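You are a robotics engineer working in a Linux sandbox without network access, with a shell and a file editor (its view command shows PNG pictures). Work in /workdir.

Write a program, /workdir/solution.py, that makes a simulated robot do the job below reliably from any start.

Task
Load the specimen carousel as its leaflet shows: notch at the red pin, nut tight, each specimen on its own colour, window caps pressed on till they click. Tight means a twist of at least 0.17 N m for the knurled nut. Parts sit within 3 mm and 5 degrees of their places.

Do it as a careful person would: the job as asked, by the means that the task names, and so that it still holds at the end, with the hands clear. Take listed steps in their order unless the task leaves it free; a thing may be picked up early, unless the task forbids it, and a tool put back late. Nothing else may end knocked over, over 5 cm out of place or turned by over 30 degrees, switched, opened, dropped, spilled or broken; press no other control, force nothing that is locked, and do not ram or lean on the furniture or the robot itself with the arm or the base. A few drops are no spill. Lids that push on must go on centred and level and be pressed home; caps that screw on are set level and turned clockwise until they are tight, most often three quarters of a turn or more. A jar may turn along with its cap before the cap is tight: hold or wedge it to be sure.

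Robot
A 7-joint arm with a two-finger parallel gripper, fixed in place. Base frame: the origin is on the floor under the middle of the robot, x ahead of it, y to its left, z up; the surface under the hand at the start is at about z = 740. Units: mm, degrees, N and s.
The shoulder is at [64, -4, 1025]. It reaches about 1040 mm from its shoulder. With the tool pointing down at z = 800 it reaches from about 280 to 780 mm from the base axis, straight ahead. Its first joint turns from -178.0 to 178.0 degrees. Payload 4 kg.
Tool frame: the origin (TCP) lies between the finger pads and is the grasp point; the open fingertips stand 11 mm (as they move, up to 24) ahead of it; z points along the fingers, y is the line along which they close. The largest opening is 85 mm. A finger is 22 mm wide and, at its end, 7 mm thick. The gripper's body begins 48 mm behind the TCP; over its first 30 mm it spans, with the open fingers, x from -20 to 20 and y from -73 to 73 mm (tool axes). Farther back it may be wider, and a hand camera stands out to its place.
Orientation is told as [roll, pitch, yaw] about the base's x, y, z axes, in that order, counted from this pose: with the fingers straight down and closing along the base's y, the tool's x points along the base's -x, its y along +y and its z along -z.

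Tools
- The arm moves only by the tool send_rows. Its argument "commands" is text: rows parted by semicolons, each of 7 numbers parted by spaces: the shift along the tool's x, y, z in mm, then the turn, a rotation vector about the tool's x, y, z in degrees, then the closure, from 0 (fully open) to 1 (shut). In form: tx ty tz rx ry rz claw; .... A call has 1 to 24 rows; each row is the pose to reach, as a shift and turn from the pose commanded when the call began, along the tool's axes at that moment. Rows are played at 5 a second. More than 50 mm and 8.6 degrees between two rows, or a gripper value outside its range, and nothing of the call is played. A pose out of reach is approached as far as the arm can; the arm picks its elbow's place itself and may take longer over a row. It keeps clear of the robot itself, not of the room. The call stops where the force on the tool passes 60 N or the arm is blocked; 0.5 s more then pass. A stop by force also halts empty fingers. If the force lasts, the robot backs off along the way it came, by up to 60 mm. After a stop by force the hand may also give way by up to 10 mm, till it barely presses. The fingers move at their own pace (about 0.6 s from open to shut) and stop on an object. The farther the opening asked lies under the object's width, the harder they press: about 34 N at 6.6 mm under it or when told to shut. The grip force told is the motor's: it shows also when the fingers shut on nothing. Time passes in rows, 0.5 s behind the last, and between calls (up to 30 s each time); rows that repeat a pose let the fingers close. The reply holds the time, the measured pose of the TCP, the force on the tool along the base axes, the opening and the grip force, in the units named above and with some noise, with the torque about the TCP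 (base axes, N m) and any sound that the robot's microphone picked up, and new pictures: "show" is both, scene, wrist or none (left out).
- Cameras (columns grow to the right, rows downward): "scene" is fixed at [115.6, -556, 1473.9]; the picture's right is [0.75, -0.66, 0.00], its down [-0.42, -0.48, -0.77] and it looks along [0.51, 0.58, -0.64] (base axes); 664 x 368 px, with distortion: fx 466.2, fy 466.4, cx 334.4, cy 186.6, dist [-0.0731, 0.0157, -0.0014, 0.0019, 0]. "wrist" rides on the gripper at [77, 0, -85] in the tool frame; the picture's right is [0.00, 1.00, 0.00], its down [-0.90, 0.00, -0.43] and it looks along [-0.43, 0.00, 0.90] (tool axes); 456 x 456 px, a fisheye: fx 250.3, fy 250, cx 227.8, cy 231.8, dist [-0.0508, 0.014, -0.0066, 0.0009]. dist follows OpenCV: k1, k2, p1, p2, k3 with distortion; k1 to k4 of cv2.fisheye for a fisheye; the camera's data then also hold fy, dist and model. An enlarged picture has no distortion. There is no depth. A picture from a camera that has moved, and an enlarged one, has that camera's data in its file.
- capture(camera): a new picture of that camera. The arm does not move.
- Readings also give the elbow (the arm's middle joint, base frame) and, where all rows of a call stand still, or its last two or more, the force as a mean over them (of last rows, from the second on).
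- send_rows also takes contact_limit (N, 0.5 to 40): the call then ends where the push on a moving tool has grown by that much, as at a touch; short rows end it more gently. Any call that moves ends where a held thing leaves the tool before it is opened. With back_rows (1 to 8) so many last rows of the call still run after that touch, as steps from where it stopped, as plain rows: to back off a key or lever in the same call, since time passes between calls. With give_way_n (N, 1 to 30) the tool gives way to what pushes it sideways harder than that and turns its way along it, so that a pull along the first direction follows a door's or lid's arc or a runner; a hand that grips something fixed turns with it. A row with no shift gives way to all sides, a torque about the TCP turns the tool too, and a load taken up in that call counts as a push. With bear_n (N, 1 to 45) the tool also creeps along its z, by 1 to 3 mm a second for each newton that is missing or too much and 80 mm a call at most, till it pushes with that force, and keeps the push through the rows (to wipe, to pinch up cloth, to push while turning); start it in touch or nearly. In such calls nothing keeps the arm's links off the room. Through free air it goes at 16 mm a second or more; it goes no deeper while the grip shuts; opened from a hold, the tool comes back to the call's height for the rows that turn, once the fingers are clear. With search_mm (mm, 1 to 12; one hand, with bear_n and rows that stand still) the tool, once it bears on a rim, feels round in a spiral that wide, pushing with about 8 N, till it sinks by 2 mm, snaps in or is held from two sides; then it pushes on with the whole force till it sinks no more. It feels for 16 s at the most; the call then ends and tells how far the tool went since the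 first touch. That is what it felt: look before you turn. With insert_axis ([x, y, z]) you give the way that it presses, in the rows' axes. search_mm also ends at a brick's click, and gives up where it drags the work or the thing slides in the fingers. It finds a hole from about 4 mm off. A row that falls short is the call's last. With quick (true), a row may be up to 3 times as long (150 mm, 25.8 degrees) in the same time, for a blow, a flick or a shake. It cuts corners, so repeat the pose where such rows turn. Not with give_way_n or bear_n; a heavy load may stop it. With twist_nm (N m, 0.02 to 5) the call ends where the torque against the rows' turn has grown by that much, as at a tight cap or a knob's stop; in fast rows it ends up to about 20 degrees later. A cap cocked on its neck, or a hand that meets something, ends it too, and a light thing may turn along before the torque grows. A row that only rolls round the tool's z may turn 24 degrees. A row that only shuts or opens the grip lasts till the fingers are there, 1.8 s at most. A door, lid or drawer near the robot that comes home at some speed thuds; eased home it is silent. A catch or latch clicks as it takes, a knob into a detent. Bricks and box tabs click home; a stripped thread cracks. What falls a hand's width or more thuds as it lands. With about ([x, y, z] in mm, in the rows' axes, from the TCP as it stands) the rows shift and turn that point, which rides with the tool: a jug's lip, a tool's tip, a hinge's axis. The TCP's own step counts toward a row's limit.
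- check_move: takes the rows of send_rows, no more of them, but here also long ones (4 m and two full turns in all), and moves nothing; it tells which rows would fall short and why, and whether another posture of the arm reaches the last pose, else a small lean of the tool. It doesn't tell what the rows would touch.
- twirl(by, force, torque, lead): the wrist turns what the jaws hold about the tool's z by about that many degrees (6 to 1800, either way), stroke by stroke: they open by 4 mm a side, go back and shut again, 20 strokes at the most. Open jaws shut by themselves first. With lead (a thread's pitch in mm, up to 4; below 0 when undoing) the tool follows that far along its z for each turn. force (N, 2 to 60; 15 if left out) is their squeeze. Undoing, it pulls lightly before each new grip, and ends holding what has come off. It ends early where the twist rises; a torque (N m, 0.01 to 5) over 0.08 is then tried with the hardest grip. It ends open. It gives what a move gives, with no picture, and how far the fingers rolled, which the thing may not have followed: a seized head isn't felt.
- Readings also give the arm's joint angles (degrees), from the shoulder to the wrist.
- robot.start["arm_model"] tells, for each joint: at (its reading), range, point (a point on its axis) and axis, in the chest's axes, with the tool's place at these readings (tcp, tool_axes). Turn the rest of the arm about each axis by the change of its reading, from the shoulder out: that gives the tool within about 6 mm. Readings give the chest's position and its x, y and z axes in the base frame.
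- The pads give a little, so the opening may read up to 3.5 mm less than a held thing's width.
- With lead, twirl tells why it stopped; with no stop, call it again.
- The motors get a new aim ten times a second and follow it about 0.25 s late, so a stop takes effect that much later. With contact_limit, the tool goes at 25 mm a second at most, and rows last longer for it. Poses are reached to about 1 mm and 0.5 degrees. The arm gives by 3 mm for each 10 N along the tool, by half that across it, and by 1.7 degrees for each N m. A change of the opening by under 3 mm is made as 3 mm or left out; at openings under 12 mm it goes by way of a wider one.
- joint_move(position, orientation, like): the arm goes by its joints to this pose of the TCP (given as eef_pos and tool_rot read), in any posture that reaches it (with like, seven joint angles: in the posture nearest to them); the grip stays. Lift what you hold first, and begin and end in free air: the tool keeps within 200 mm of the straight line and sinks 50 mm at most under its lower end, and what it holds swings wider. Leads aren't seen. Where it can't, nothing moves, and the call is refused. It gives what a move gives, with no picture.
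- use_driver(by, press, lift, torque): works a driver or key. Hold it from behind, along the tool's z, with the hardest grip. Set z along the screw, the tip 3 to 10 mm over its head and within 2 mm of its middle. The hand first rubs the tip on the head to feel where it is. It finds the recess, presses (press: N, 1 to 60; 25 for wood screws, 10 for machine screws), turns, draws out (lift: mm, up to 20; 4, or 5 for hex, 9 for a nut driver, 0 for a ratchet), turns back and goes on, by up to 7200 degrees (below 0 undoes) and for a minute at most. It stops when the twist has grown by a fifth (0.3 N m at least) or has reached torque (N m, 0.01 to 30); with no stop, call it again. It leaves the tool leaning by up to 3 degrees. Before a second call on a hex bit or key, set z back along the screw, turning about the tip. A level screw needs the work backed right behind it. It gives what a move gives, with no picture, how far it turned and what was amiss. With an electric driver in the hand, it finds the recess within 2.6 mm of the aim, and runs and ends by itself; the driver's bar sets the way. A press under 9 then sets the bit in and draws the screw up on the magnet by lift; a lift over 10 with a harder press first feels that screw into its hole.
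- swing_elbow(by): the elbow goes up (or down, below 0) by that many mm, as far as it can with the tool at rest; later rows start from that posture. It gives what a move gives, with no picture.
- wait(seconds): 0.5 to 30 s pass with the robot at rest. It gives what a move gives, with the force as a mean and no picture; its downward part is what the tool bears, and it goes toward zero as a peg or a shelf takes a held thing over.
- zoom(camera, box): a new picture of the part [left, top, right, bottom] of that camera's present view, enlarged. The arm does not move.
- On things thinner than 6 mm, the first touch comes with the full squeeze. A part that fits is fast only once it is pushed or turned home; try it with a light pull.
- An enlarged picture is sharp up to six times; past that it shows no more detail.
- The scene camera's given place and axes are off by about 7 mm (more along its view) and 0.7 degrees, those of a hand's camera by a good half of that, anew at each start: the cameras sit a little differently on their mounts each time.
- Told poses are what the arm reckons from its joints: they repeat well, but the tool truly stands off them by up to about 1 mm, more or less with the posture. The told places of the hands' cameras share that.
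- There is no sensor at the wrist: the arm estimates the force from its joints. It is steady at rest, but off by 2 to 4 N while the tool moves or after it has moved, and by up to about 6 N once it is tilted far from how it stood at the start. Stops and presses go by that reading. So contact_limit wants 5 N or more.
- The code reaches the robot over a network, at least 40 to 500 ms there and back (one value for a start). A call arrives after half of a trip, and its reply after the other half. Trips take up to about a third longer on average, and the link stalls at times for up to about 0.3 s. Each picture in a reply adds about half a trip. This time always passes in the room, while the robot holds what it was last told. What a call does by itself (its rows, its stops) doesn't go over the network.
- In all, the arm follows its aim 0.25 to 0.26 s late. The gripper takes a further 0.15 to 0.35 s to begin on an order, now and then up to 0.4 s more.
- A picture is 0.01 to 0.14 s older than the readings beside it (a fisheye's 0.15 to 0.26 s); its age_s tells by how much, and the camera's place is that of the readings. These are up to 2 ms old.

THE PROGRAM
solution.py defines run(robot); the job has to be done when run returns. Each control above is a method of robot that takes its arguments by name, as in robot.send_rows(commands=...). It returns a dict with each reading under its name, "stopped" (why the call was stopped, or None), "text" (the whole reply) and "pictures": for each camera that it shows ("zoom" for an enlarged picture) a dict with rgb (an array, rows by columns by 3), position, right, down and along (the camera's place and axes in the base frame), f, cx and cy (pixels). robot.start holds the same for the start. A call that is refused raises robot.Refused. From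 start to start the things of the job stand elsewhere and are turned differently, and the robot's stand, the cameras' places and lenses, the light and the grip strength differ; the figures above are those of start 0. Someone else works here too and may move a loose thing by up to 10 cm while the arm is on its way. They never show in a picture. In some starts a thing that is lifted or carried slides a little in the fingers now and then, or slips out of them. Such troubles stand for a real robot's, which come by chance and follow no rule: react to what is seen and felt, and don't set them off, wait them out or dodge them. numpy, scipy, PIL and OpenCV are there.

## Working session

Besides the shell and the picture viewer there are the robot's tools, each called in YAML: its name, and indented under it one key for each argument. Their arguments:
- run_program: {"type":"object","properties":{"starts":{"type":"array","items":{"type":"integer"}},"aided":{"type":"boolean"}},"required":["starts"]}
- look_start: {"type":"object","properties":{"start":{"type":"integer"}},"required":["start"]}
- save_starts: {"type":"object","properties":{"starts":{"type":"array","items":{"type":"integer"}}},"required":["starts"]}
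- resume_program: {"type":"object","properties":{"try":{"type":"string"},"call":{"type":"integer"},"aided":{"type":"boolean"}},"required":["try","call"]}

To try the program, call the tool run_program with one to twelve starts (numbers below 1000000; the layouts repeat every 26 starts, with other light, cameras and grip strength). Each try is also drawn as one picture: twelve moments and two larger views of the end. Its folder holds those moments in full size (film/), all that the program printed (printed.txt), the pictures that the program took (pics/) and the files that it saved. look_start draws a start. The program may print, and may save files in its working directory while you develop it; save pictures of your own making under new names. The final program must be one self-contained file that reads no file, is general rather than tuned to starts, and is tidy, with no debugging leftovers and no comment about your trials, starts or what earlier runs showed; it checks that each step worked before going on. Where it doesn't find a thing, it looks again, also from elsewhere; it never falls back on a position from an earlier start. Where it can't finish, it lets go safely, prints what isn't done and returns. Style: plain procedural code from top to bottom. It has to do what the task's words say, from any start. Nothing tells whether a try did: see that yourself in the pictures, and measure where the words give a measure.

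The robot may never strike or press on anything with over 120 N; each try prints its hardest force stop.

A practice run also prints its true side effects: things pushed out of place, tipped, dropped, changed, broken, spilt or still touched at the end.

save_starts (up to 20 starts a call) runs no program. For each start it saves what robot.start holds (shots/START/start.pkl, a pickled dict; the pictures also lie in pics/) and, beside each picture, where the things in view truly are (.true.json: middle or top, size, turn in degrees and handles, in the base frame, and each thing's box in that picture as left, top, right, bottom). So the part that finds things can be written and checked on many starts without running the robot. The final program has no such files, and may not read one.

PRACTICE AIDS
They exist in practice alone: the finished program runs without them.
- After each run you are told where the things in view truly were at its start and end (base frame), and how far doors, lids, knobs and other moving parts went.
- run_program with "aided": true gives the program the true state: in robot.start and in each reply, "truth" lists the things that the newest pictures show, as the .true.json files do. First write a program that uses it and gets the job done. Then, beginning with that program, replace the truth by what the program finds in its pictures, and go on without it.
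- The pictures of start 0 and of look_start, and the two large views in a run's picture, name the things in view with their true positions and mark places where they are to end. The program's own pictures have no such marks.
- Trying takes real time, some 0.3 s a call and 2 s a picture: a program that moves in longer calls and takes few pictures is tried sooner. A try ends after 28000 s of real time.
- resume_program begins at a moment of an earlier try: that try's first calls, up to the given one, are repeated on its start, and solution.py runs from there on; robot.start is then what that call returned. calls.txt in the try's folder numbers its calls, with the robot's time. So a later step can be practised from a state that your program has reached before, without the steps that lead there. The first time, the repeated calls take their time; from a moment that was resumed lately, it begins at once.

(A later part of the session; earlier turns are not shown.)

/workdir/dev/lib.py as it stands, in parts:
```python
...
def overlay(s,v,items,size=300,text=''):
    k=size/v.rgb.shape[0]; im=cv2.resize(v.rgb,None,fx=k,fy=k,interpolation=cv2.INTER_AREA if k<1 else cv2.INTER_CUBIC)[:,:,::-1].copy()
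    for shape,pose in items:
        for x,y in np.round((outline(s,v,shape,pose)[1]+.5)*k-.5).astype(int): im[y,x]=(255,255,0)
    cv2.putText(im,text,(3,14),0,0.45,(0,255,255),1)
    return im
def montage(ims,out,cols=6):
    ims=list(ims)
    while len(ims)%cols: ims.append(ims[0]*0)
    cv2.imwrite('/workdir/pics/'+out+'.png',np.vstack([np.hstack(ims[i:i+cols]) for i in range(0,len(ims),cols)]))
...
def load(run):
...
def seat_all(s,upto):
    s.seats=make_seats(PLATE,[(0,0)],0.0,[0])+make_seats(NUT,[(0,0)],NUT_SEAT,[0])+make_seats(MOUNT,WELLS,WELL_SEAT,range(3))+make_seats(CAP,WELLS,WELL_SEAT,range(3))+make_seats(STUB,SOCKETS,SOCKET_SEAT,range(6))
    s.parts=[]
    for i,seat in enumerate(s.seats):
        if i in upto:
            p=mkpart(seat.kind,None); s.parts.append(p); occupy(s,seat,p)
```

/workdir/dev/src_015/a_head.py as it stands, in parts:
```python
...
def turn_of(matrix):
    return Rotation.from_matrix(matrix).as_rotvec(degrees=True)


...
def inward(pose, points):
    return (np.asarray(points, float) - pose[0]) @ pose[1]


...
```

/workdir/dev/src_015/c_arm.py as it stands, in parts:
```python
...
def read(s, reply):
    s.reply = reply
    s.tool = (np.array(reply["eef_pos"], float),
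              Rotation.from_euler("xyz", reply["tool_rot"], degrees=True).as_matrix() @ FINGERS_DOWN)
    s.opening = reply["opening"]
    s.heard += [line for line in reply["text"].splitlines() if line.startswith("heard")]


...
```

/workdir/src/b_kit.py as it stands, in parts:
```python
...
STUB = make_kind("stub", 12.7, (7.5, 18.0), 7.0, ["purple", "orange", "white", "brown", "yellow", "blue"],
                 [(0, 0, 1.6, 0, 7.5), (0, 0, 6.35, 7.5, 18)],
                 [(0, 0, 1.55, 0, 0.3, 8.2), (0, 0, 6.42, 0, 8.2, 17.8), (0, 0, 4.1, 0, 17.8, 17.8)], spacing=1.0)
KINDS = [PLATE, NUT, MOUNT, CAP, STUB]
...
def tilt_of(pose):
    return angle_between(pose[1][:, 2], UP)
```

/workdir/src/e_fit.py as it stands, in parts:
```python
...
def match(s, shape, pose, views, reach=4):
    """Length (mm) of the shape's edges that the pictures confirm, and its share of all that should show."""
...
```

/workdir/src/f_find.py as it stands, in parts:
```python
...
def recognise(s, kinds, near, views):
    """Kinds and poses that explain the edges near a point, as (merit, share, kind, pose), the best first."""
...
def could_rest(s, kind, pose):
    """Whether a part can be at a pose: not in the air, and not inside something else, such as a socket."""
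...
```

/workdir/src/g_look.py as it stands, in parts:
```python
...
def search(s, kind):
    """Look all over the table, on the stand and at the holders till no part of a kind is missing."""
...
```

View /workdir/runs/016_start15/film.png

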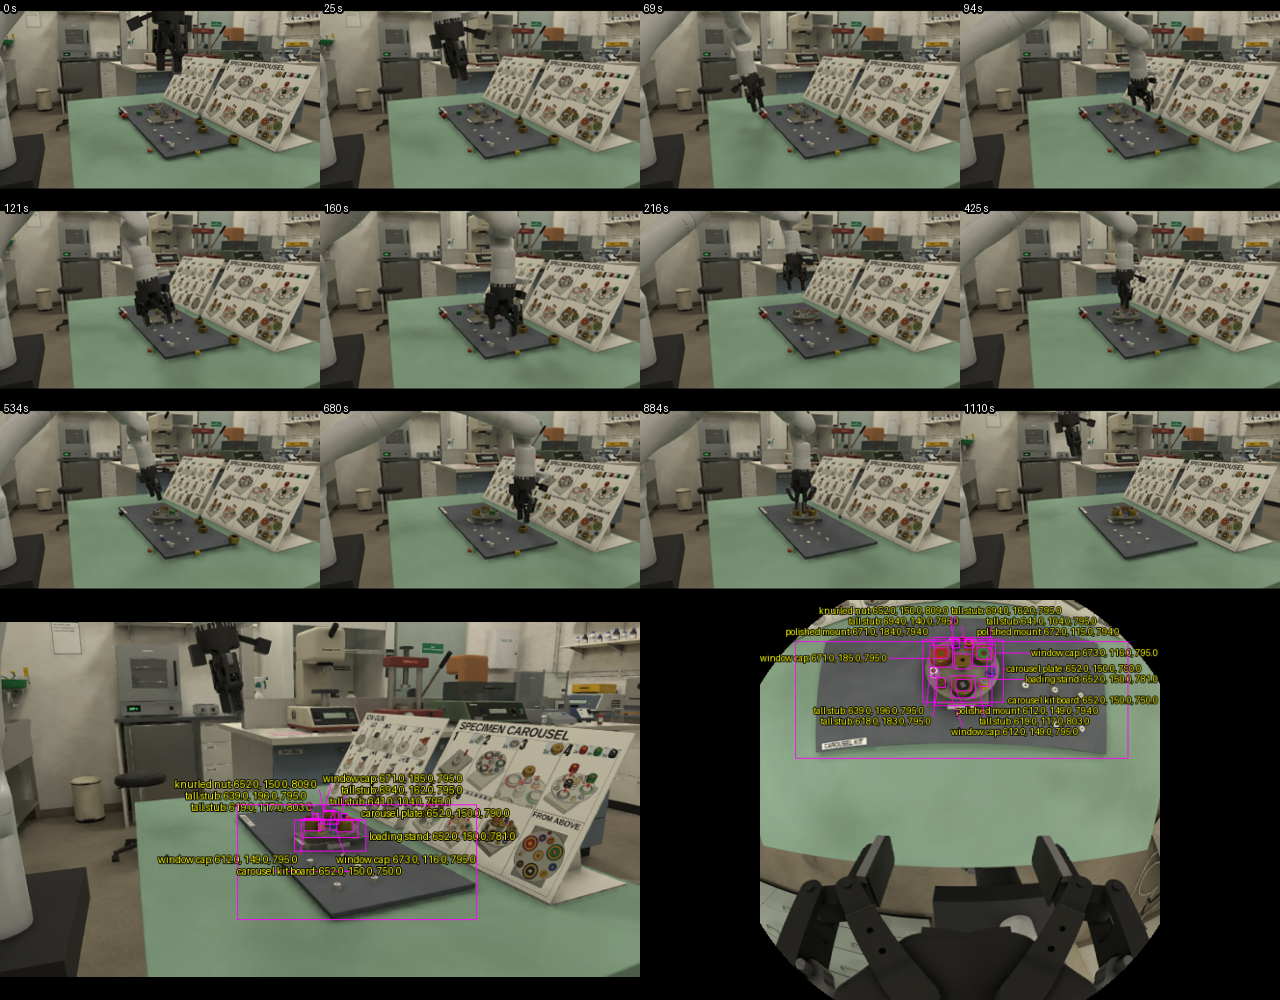

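```bash
cd /workdir && awk '$1>=786 && $1<=895' runs/016_start15/trace.txt | cut -c1-230 | sed -e 's/  */ /g'; grep -n zoom runs/016_start15/calls.txt | awk '$2>795 && $2<895' | tr '\n' ';'
```

```text
 789.5 match 178 0.97 b[-15.1 45.7 34.5] tilt 0.1@-122 [v293 v295]
 789.5 looks_home seat(stub white) [v293 v295] -> True 
 789.5 carousel shift [-0.59, -0.07, 0.05] yaw 0.43 at [-0.3 -0.3 28. ] share 1679 0.92
 789.5 = True (confirm) 
 789.5 = None (carry) 
 789.5 plan 7.2 goal(final=True entry=7.0 drop=0.0 b[-36.2 33. 34. ] tilt 0.0@-155) pitch 10 inhand [-0. 0. 21.] j [20. 63. 0. 50. -0. 57. 0.] [ 14. 45. 0. 83. -10. 45. 54.]
 789.5 carry <stub brown 0.15 b[88.1 91.8 -0. ] tilt 0.0@-16> seat(stub brown) ([-3.4 -1.2 33.4] lean 10) ([617.1 183.8 786. ] lean 180) goal(final=True entry=7.0 drop=0.0 b[-36.2 33. 34. ] tilt 0.0@-155)
 789.5 pick <stub brown 0.15 b[88.1 91.8 -0. ] tilt 0.0@-16> ([-3.4 -1.2 33.4] lean 10)
 794.5 match 90 0.98 b[88.3 92.1 -0. ] tilt 0.0@6 [v297]
 794.5 #298 send_rows {'contact_limit': 10} p [738.7, 242.0, 796.7] F [-1.4, -0.7, 2.8] open 22.1 q [18, 63, -6, 48, 6, 59, -2] 
 796.5 #299 send_rows {'contact_limit': 8} p [738.8, 240.9, 785.4] F [-0.8, 1.9, 2.3] open 22.1 q [18, 64, -5, 49, 6, 58, -2] 
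 801.0 = True (pick) 
 801.0 put ([617.1 183.8 786. ] lean 180) goal(final=True entry=7.0 drop=0.0 b[-36.2 33. 34. ] tilt 0.0@-155)
 804.6 measure_hold 
 804.6 = [v303 True] (measure_hold) 
 804.6 hold shift [-0.0, 0.51, 16.31] turn [ 0.4 -0. 0.1] share 0.80 SLID
 804.6 carousel shift [-0.13, -0.35, -0.05] yaw 0.02 at [-0.4 -0.6 28. ] share 685 0.87
 804.6 has_room ([613.3 178.4 835.8] lean 10) -> True 
 804.6 insert ([617. 183.5 786. ] lean 180) goal(final=True entry=7.0 drop=0.0 b[-36.2 33. 34. ] tilt 0.0@-155)
 806.3 #305 send_rows {'contact_limit': 7} p [614.0, 178.8, 833.1] F [0.3, -0.9, 0.8] open 12.2 q [2, 46, -21, 83, 11, 46, 38] 
 809.6 = True (insert) 
 809.6 = True (put) 
 812.5 confirm <stub brown 0.15 b[-36.2 33. 34. ] tilt 0.0@-155> seat(stub brown)
 820.3 match 179 0.96 b[-36.3 33.2 34.4] tilt 0.3@-18 [v310 v312]
 820.3 looks_home seat(stub brown) [v310 v312] -> True 
 820.3 carousel shift [0.03, 0.23, 0.05] yaw -0.13 at [-0.4 -0.4 28. ] share 1542 0.88
 820.3 = True (confirm) 
 820.3 = None (carry) 
 820.3 plan 4.5 goal(final=True entry=7.0 drop=0.0 b[-35. -35. 34.] tilt 0.0@-152) pitch 0 inhand [ 0. 0. 22.] j [-18. 53. 0. 75. -0. 52. -67.] [12. 48. 0. 77. -0. 56. 69.]
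 820.3 carry <stub yellow 0.19 b[ -38.1 -328.2 -12. ] tilt 0.0@-150> seat(stub yellow) ([ 0. 0. 34.7] lean 0) ([618.3 115.9 786. ] lean 180) goal(final=True entry=7.0 drop=0.0 b[-35. -35. 34.] tilt 0.0@-152)
 820.3 pick <stub yellow 0.19 b[ -38.1 -328.2 -12. ] tilt 0.0@-150> ([ 0. 0. 34.7] lean 0)
 827.3 match 90 0.99 b[ -37.8 -328. -12. ] tilt 0.0@-140 [v314]
 827.3 #315 send_rows {'contact_limit': 10} p [614.6, -177.7, 787.2] F [0.5, -1.8, 1.6] open 21.8 q [-8, 53, 20, 76, -19, 55, -54] 
 829.2 #316 send_rows {'contact_limit': 8} p [614.7, -176.2, 774.5] F [-0.4, -1.4, 0.0] open 21.8 q [-8, 54, 19, 76, -20, 54, -54] 
 833.8 = True (pick) 
 833.8 put ([618.3 115.9 786. ] lean 180) goal(final=True entry=7.0 drop=0.0 b[-35. -35. 34.] tilt 0.0@-152)
 833.8 #319 send_rows {} p [607.5, -123.7, 816.1] F [-1.1, -1.5, 1.0] open 0.0 q [-5, 47, 13, 80, -12, 54, -34] stopped in row 6: the held thing left the tool; the commanded pose is now the measured one
 835.7 glide failed #319 ([618.1 115.1 839.9] lean 0) ([ 607.5 -123.7 816.1] lean 0) [-5.3, 47.2, 13.4, 79.9, -11.7, 54.2, -34.2] stopped in row 6: the held thing left the tool; the commanded pose is now the measured one
 835.7 = False (put) 
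 835.7 find_again <stub yellow 0.19 b[ -44.9 -275.5 29.2] tilt 0.3@106> False
 835.7 inspect [stub] [ 608. -124.6 761. ]
 842.6 = <stub white 0.22 b[ -57.5 -273.5 -8.2] tilt 0.5@147> (inspect) 
 842.6 survey [[-130 0] [-130 250] [70 250] [70 0] [70 -250] [-130 -250]]
 861.8 = [v325 v327 v329 v331 v333 v335] (survey) 
 861.8 take_stock [v325 v327 v329 v331 v333 v335]
 861.8 spots spot(r12 [ 25. -74.]) spot(r10 [ -9. -73.]) spot(r7 [-37. -62.]) spot(r7 [ 3. 72.]) spot(r6 [-159. -240.]) spot(r6 [165. -23.]) spot(r5 [ -57. -274.])
 861.8 = None (take_stock) 
 861.8 = None (find_again) 
 861.8 = None (carry) 
 861.8 plan 5.0 goal(final=True entry=7.0 drop=0.0 b[-35. -35. 34.] tilt 0.0@-152) pitch 0 inhand [ 0. 0. 23.] j [-13. 49. 0. 84. 0. 47. -17.] [12. 48. 0. 77. -0. 56. 69.]
 861.8 carry <stub white 0.22 b[ -57.5 -273.5 -8.2] tilt 0.5@147> seat(stub yellow) ([ 0. 0. 35.7] lean 0) ([618.3 115.9 786. ] lean 180) goal(final=True entry=7.0 drop=0.0 b[-35. -35. 34.] tilt 0.0@-152)
 861.8 pick <stub white 0.22 b[ -57.5 -273.5 -8.2] tilt 0.5@147> ([ 0. 0. 35.7] lean 0)
 867.1 match 66 0.73 b[ -57.9 -273.7 -8.2] tilt 0.5@147 [v337]
 867.1 #338 send_rows {'contact_limit': 10} p [594.9, -122.6, 792.3] F [0.4, -2.0, 1.5] open 21.1 q [-11, 47, 2, 84, -2, 48, -15] 
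 869.0 #339 send_rows {'contact_limit': 8} p [595.0, -122.5, 779.4] F [-0.9, -1.6, 2.3] open 21.1 q [-11, 49, 2, 84, -2, 47, -15] 
 873.6 = True (pick) 
 873.6 put ([618.3 115.9 786. ] lean 180) goal(final=True entry=7.0 drop=0.0 b[-35. -35. 34.] tilt 0.0@-152)
 877.9 measure_hold 
 877.9 = [v343 True] (measure_hold) 
 877.9 hold shift [0.0, -0.35, 12.76] turn [-0.7 0. -0. ] share 0.61 SLID
 877.9 carousel shift [0.34, -0.01, -0.05] yaw -0.13 at [-0. -0.4 28. ] share 528 0.91
 877.9 has_room ([619.4 116.1 834.7] lean 1) -> True 
 877.9 insert ([618.5 116. 786. ] lean 180) goal(final=True entry=7.0 drop=0.0 b[-35. -35. 34.] tilt 0.0@-152)
 879.5 #345 send_rows {'contact_limit': 7} p [619.6, 116.3, 832.2] F [-1.0, -2.8, 2.1] open 12.2 q [-1, 50, -25, 74, 22, 61, 55] 
 882.9 = True (insert) 
 882.9 = True (put) 
 885.6 confirm <stub white 0.22 b[-35. -35. 34.] tilt 0.0@-152> seat(stub yellow)
 893.4 match 126 0.69 b[-34.1 -34.3 33.9] tilt 0.3@-168 [v350 v352]
 893.4 looks_home seat(stub yellow) [v350 v352] -> True 
 893.4 carousel shift [0.17, -0.23, 0.07] yaw 0.07 at [ 0.1 -0.6 28.1] share 1437 0.86
 893.4 = True (confirm) 
 893.4 = None (carry) 
 893.4 plan 7.3 goal(final=True entry=7.0 drop=0.0 b[-12.8 -47.2 34.1] tilt 0.0@-152) pitch 10 inhand [ 0. -0. 21.] j [ 9. 74. 0. 28. -0. 68. 1.] [ 11. 44. 0. 86. 3. 40. -12.]
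 893.4 carry <stub blue 0.14 b[165.2 -23.8 -12. ] tilt 0.0@120> seat(stub blue) ([-3.6 -0.6 33.4] lean 10) ([640.4 103.6 786.1] lean 180) goal(final=True entry=7.0 drop=0.0 b[-12.8 -47.2 34.1] tilt 0.0@-152)
 893.4 pick <stub blue 0.14 b[165.2 -23.8 -12. ] tilt 0.0@120> ([-3.6 -0.6 33.4] lean 10)
302:302 804.8 s zoom;309:309 817.0 s zoom;311:311 820.4 s zoom;313:313 827.5 s zoom;320:320 839.5 s zoom;322:322 842.8 s zoom;324:324 846.7 s zoom;326:326 849.9 s zoom;328:328 852.8 s zoom;330:330 856.0 s zoom;332:332 859.2 s zoom;334:334 862.0 s zoom;336:336 867.2 s zoom;342:342 878.1 s zoom;349:349 889.6 s zoom;351:351 893.5 s zoom;
```

```bash
cd /workdir && cat > dev/t15.py <<'EOF'
exec(open('/workdir/dev/lib.py').read())
s=load('016_start15'); seat_all(s,range(8))
ims=[overlay(s,s.views[n],[],text=str(n)) for n in (321,323,337,350,352)]
for n in (303,343):
    v=s.views[n]; k,p0,p1=v.held
    ims+=[overlay(s,v,[],text=str(n)),overlay(s,v,[(STUB.shape,p0)],text='expected'),overlay(s,v,[(STUB.shape,p1)],text='fitted')]
ims.append(overlay(s,s.views[428],[]))
montage(ims,'t15',4)
views=[s.views[321],s.views[323]]
for m,sh,k,p in recognise(s,[STUB],np.array([608,-124.6,761.]),views): print(round(m),round(sh,2),inward(s.board,p[0]),round(tilt_of(p)),could_rest(s,k,p))
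EOF
python dev/t15.py
```

```text
36 0.75 [ -57.54 -273.54   -8.19] 0 True
36 0.74 [ -57.54 -273.54   -8.18] 0 True
35 0.74 [ -57.45 -273.67   -8.31] 1 True
34 0.73 [ -57.59 -273.82   -8.37] 2 True
32 0.72 [ -57.2  -273.1    -8.11] 3 True
-13 0.48 [ -56.23 -272.27   13.4 ] 174 False
-13 0.48 [ -56.23 -272.27   13.4 ] 174 False
```

View /workdir/pics/t15.png

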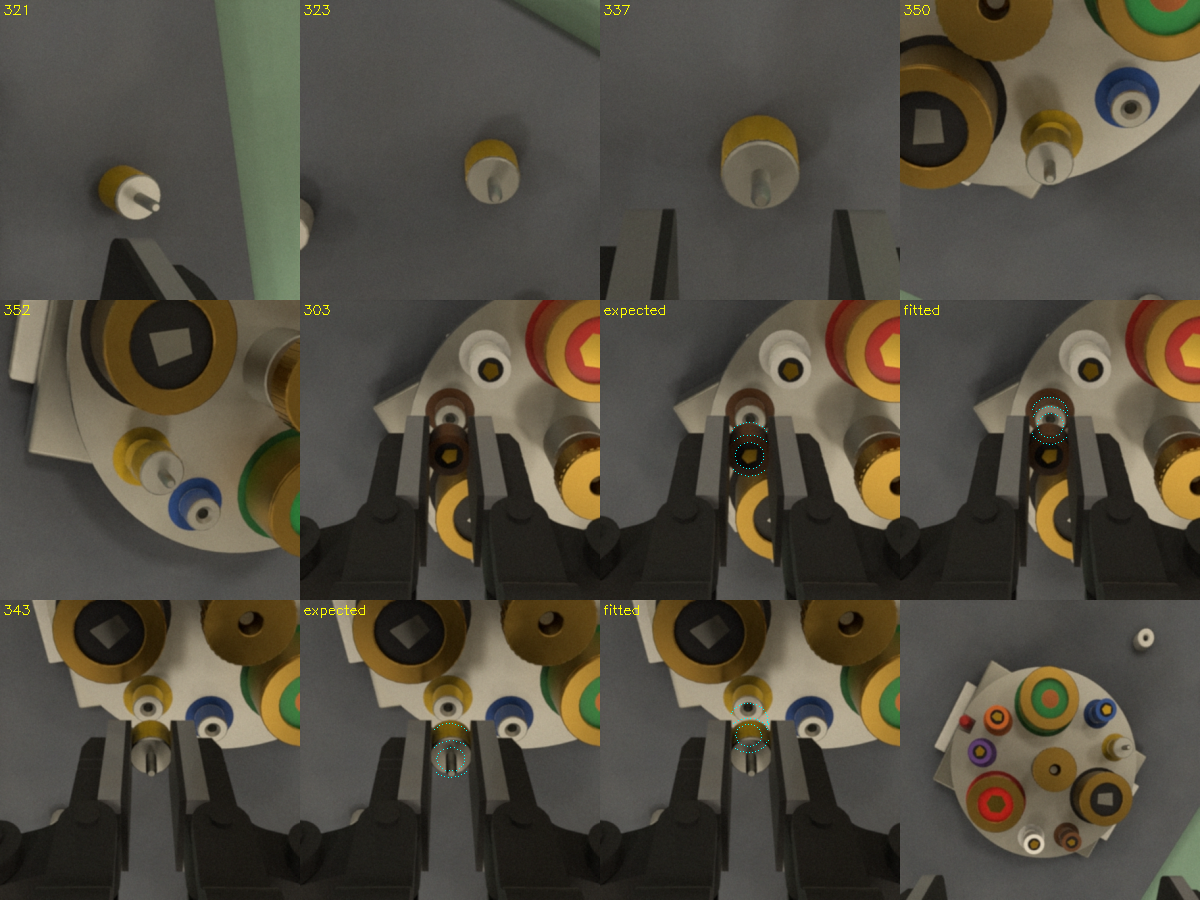

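```bash
cd /workdir; grep -H SLID runs/01[1-6]*/trace.txt | sed -e 's/  */ /g' -e 's/runs.//' -e 's/.trace.txt//' | cut -c1-170; cat dev/t_hold2.py
python - <<'EOF'
import glob,re,collections
d=collections.defaultdict(list)
for f in sorted(glob.glob('/workdir/runs/01[1-6]*/trace.txt')):
    L=open(f).read().split('\n')
    for a,b in zip(L,L[1:]):
        m=re.search(r'looks_home +seat\((\w+) (\w+)\).*-> (\w+)',b)
        if m and 'match' in a:
            d[m[1],m[3]].append((float(a.split()[3]),f.split('/')[-2][:11]+'@'+a.split()[0]+m[2]))
for k,v in d.items(): print(k,len(v),sorted(v)[:7])
EOF
```

```text
012_start35: 212.0 hold shift [-0.02, 0.67, 3.81] turn [-0. 0.5 0.1] share 0.88 err[ 0.4 -0.2 -0.7] ttilt 0 SLID
012_start4: 1204.3 hold shift [0.61, -0.74, 2.84] turn [-0.2 14.7 -0.3] share 0.97 err[ 1.5 -2.2 -0.7] ttilt 1 SLID
012_start8: 904.8 hold shift [2.65, -0.55, 2.34] turn [-0.5 18.2 -0.4] share 0.95 err[ 2.3 4. -0.7] ttilt 2 SLID
016_start14: 519.2 hold shift [-0.41, -0.77, -0.56] turn [-0.6 4.6 0. ] share 0.89 SLID
016_start15: 557.1 hold shift [1.03, -0.48, 0.16] turn [-0.2 7.8 -0. ] share 0.84 SLID
016_start15: 804.6 hold shift [-0.0, 0.51, 16.31] turn [ 0.4 -0. 0.1] share 0.80 SLID
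016_start15: 877.9 hold shift [0.0, -0.35, 12.76] turn [-0.7 0. -0. ] share 0.61 SLID
exec(open('/workdir/dev/lib.py').read())
K={k.name:k for k in KINDS}
for run in sys.argv[1:]:
    s=load(run); s.seats=[]
    for n,v in s.views.items():
        if not hasattr(v,'held'): continue
        name,p0,p1=v.held; kind=K[name]; axes=v.tool[1]; views=[v]
        out=[]
        for fake_turn in (0,12,-12,25):
            pivot=outward(p0,np.average(band_of(kind),axis=0,weights=pad_contact(kind,chain(inverse(p0),v.tool))+1e-6))
            ex=nudged(p0,pivot,[0*UP,fake_turn*axes[:,1]])
            tries=[fit(s,kind.shape,nudged(ex,pivot,[0*UP,p*axes[:,1]]),views,[3,.6,3,2,6,2],span=9,axes=axes) for p in (0,-15,15,-30,30)]
            free=max(tries,key=lambda p:merit(*match(s,kind.shape,p,views)))
            plain=fit(s,kind.shape,ex,views,[3,.6,3,1.5,0.1,2],span=9,axes=axes)
            a,b=match(s,kind.shape,plain,views),match(s,kind.shape,free,views)
            out.append(f"{a[0]:3.0f}/{a[1]:.2f} {b[0]:3.0f}/{b[1]:.2f} t{angle_between(free[1][:,2],p0[1][:,2]):2.0f}")
        print(run[4:],n,name[:4],f"{angle_between(unit(eye(s,v)[0]-p0[0]),p0[1][:,2]):3.0f}",' | '.join(out))
('plate', 'True') 17 [(0.94, '011_start6@163.4steel'), (0.94, '016_start14@210.8steel'), (0.94, '016_start15@223.1steel'), (0.95, '011_start0@191.4steel'), (0.95, '011_start12@314.6steel'), (0.95, '011_start9@211.8steel'), (0.95, '012_start4@208.6steel')]
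('nut', 'True') 16 [(0.94, '016_start13@510.4brass'), (0.95, '011_start6@394.8brass'), (0.96, '012_start2@670.2brass'), (0.96, '012_start35@487.9brass'), (0.96, '012_start8@435.9brass'), (0.96, '015_start30@936.7brass'), (0.96, '015_start37@416.2brass')]
('mount', 'True') 48 [(0.88, '015_start37@820.4black'), (0.9, '011_start6@490.7black'), (0.91, '012_start2@974.4black'), (0.91, '012_start35@635.4black'), (0.91, '015_start28@540.8red'), (0.91, '016_start13@544.4red'), (0.91, '016_start13@610.8black')]
('cap', 'True') 85 [(0.86, '012_start4@718.0brass'), (0.91, '012_start4@834.6brass'), (0.93, '012_start4@605.1brass'), (0.93, '016_start13@658.1brass'), (0.93, '016_start13@704.1brass'), (0.94, '012_start35@677.7brass'), (0.94, '016_start13@752.9brass')]
('stub', 'True') 161 [(0.69, '016_start15@893.4yellow'), (0.71, '015_start28@1178.5brown'), (0.78, '016_start15@1102.5yellow'), (0.84, '016_start14@837.6orange'), (0.88, '016_start13@823.2white'), (0.92, '016_start14@1004.4white'), (0.92, '016_start14@897.6yellow')]
('nut', 'False') 1 [(0.5, '011_start9@294.6brass')]
('stub', 'False') 3 [(0.37, '012_start4@1224.2white'), (0.45, '016_start14@799.4orange'), (0.55, '015_start28@1131.9brown')]
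```

```bash
cd /workdir && for r in 13 14 15; do echo == $r; grep -E "hold shift|search_mm|carousel shift" runs/016_start$r/trace.txt | sed -e 's/  */ /g' -e "s/send_rows {.*} p/p/" -e 's/ q \[.*\] the tool went//' | grep -B2 -A2 "since the first" | cut -c1-220; done
```

```text
== 13
 241.3 hold shift [-0.19, 0.28, 0.11] turn [ 0. 0.3 -0.2] share 0.86 
 249.0 #117 p [654.0, 97.9, 814.9] F [-0.1, -0.7, -0.7] open 21.1 since the first touch: [1.5, -0.2, -7.4] | stopped in row 8: it sank and bears again, or is held from two sides; the commanded pose is now the measured on
 275.1 carousel shift [0.75, -0.46, 0.03] yaw 1.58 at [ 0.8 -0.5 28. ] share 7063 0.95
 290.4 hold shift [0.24, 0.23, 0.01] turn [ 0. 0. -0.] share 0.94 
== 14
 777.3 hold shift [0.81, -1.17, 0.01] turn [ 0.2 -0. -0. ] share 0.94 
 777.3 carousel shift [-0.19, -0.34, -0.1] yaw -0.21 at [ 0.7 0.5 28. ] share 721 0.85
 781.0 #321 p [692.5, 37.4, 819.5] F [0.3, 0.4, 0.5] open 12.9 since the first touch: [-2.2, -1.4, -0.4] | stopped in row 8: it sank and bears again, or is held from two sides; the commanded pose is now the measured one
 837.6 carousel shift [-0.74, -0.41, -0.08] yaw 0.29 at [-0.1 0.1 27.9] share 1663 0.85
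 851.9 hold shift [0.91, -0.95, 0.01] turn [-0.3 -0. 0. ] share 0.87 
== 15
 474.8 hold shift [-0.59, -0.63, 0.01] turn [-0. -0. -0.] share 0.93 
 474.8 carousel shift [-0.43, 0.18, -0.12] yaw 0.01 at [-0.3 -0.1 28. ] share 781 0.90
 478.7 #150 p [671.0, 114.6, 818.1] F [-2.0, -2.2, 0.6] open 24.8 since the first touch: [-1.6, -0.7, 0.2] | stopped in row 8: it sank and bears again, or is held from two sides; the commanded pose is now the measured on
 496.8 carousel shift [-0.15, -0.34, 0.12] yaw -0.13 at [-0.5 -0.4 28.1] share 2023 0.92
 519.5 hold shift [0.84, -0.58, 0.01] turn [ 0. -0. -0.1] share 0.93 
--
 557.1 hold shift [1.03, -0.48, 0.16] turn [-0.2 7.8 -0. ] share 0.84 SLID
 557.1 carousel shift [0.32, -0.38, -0.03] yaw 0.17 at [-0.4 -0.5 28. ] share 599 0.94
 560.7 #188 p [615.3, 150.0, 819.2] F [-3.5, -2.1, 10.2] open 24.5 since the first touch: [1.8, -0.2, -4.8]
 589.3 carousel shift [0.09, 0.19, -0.01] yaw 0.18 at [-0.3 -0.3 28. ] share 1699 0.92
 604.3 hold shift [-0.02, 0.18, -0.0] turn [-0. -0. -0.] share 0.92 
--
 767.2 hold shift [-0.31, -0.49, 0.0] turn [-0.3 0. -0. ] share 0.94 
 767.2 carousel shift [-0.43, -0.65, -0.03] yaw 0.11 at [ 0.3 -0.2 28. ] share 557 0.93
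 771.1 #289 p [637.5, 195.5, 820.0] F [0.3, -1.4, 0.8] open 12.9 since the first touch: [-2.4, -0.9, -0.5] | stopped in row 8: it sank and bears again, or is held from two sides; the commanded pose is now the measured on
 789.5 carousel shift [-0.59, -0.07, 0.05] yaw 0.43 at [-0.3 -0.3 28. ] share 1679 0.92
 804.6 hold shift [-0.0, 0.51, 16.31] turn [ 0.4 -0. 0.1] share 0.80 SLID
```

```bash
cd /workdir && awk '$1>=776 && $1<=838' runs/016_start14/trace.txt | cut -c1-200 | sed -e 's/  */ /g' | grep -v "survey\|spots\|take_stock"; awk '$1>=1100 && $1<=1179' runs/015_start28/trace.txt | grep "match\|looks_home\|carousel shift\|hold shift" | sed -e 's/  */ /g'
```

```text
 777.3 measure_hold 
 777.3 = [v318 False] (measure_hold) 
 777.3 hold shift [0.81, -1.17, 0.01] turn [ 0.2 -0. -0. ] share 0.94 
 777.3 carousel shift [-0.19, -0.34, -0.1] yaw -0.21 at [ 0.7 0.5 28. ] share 721 0.85
 777.3 has_room ([694.9 38.3 819.6] lean 0) -> True 
 777.3 insert ([694.5 39.7 786. ] lean 180) goal(final=True entry=7.0 drop=0.0 b[40.5 -9.8 34.1] tilt 0.0@-168)
 778.7 #320 send_rows {'contact_limit': 7} p [695.0, 38.6, 826.1] F [-0.9, 2.2, -0.5] open 12.9 q [-8, 59, -28, 57, 26, 69, 43] stopped in row 8: touch
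 781.0 #321 send_rows {'bear_n': 14, 'search_mm': 4, 'insert_axis': [0.0, -0.0052, 1.0]} p [692.5, 37.4, 819.5] F [0.3, 0.4, 0.5] open 12.9 q [-9, 58, -28, 62, 25, 64, 42] the tool went since t
 789.9 = True (insert) 
 789.9 = True (put) 
 793.0 confirm <stub orange 0.17 b[40.5 -9.8 34.1] tilt 0.0@-168> seat(stub orange)
 799.4 match 83 0.45 b[ 40.2 -10.5 33.6] tilt 0.4@67 [v325 v327]
 799.4 looks_home seat(stub orange) [v325 v327] -> False 
 799.4 = False (confirm) 
 799.4 find_again <stub orange 0.17 b[ 40.2 -10.3 34. ] tilt 0.0@-166> False
 799.4 inspect [stub] [694.5 39.7 795. ]
 805.0 = <stub orange 0.13 b[ 39.1 -11.3 34.2] tilt 0.2@159> (inspect) 
 823.2 inspect [stub] [693.4 38.8 795.2]
 830.8 = <stub orange 0.15 b[ 38.8 -11.5 34.1] tilt 0.9@111> (inspect) 
 830.8 = None (find_again) 
 830.8 = None (carry) 3cpu
 830.8 confirm <stub orange 0.15 b[ 38.8 -11.5 34.1] tilt 0.9@111> seat(stub orange)
 837.6 match 155 0.84 b[ 39.3 -10.8 32.6] tilt 1.1@144 [v349 v351]
 837.6 looks_home seat(stub orange) [v349 v351] -> True 
 837.6 carousel shift [-0.74, -0.41, -0.08] yaw 0.29 at [-0.1 0.1 27.9] share 1663 0.85
 837.6 = True (confirm) 
 837.6 plan 4.4 goal(final=True entry=7.0 drop=0.0 b[-36. 34.6 33.9] tilt 0.0@-164) pitch 0 inhand [ 0. 0. 22.] j [11. 72. 0. 29. -0. 79. -1.] [ 9. 47. 0. 78. -0. 55. 51.]
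 837.6 carry <stub brown 0.17 b[102.7 79.5 0. ] tilt 0.0@-144> seat(stub brown) ([ 0. 0. 34.7] lean 0) ([618.4 84.7 785.9] lean 180) goal(final=True entry=7.0 drop=0.0 b[-36. 34.6 33.9] ti
 837.6 pick <stub brown 0.17 b[102.7 79.5 0. ] tilt 0.0@-144> ([ 0. 0. 34.7] lean 0)
 1107.6 hold shift [-0.47, 0.03, 0.0] turn [-0.7 -0. 0. ] share 0.89 err[-0.9 0.1 0.1] ttilt 3 
 1107.6 carousel shift [0.22, -0.88, -0.1] yaw -0.04 at [ 0.6 -1. 28. ] share 687 0.89
 1131.9 match 101 0.55 b[-34.4 33.3 33.8] tilt 0.5@11 [v478 v480]
 1131.9 looks_home seat(stub brown) [v478 v480] -> False 
 1178.5 match 128 0.71 b[-35.1 32.8 33.1] tilt 0.6@-146 [v503 v505]
 1178.5 looks_home seat(stub brown) [v503 v505] -> True 
 1178.5 carousel shift [-0.5, 0.15, 0.06] yaw 0.23 at [ 0.1 -0.9 28. ] share 1404 0.81
```

```bash
cd /workdir && cat > dev/t16.py <<'EOF'
exec(open('/workdir/dev/lib.py').read())
import re
K={k.name:k for k in KINDS}; ims=[]
for run,t in (('016_start14','519.2'),('016_start15','557.1'),('016_start14','777.3'),('016_start15','474.8')):
    s=load(run); s.seats=[]
    n=int(re.search(t+r' += \[v(\d+)',open(f'/workdir/runs/{run}/trace.txt').read())[1]); v=s.views[n]; k,p0,p1=v.held; k=K[k]
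    ims+=[overlay(s,v,[],400,text=str(n)),overlay(s,v,[(k.shape,p0)],400,text='expected %.2f'%match(s,k.shape,p0,[v])[1]),overlay(s,v,[(k.shape,p1)],400,text='fitted %.2f'%match(s,k.shape,p1,[v])[1])]
montage([i[80:330] for i in ims],'t16',3)
print(s.mount[0],turn_of(s.mount[1]))
EOF
python dev/t16.py; grep -h "plan" runs/016_start14/trace.txt | awk '$1>480 && $1<520'; grep -h "plan" runs/016_start15/trace.txt | awk '$1>420 && $1<560'
```

```text
[-2.45  3.07 -4.12] [ 0.46  0.03 -0.16]
  504.9 plan 2.7 goal(final=True entry=5.5 drop=0.0 b[-41.6   1.4  33. ] tilt 0.0@-159) pitch 0 inhand [ 0.   0.  23.6] j [25. 51.  0. 78.  0. 51.  0.] [ 5. 46.  0. 81. -0. 53. -0.]
  459.1 plan 2.8 goal(final=True entry=5.5 drop=0.0 b[ 19.1 -34.8  33.1] tilt 0.0@-137) pitch 0 inhand [ 0.   0.  23.6] j [28. 52.  0. 74.  0. 53.  2.] [ 11.  54.   0.  62.  -0.  63. -15.]
  496.8 plan 8.4 goal(final=True entry=5.5 drop=0.0 b[18.  34.3 33.1] tilt 0.0@-155) pitch 10 inhand [-2.5  0.  24.6] j [ 43.  41.   0. 114.  73.  18.  67.] [17. 50.  0. 74.  0. 47. -2.]
  533.9 plan 7.0 goal(final=True entry=5.5 drop=0.0 b[-42.   -0.3  33. ] tilt 0.0@-161) pitch 0 inhand [ 0.   0.  23.6] j [ 55.  47.   0. 115. 102.  31.  27.] [15. 48.  0. 77. -0. 55. -0.]
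```

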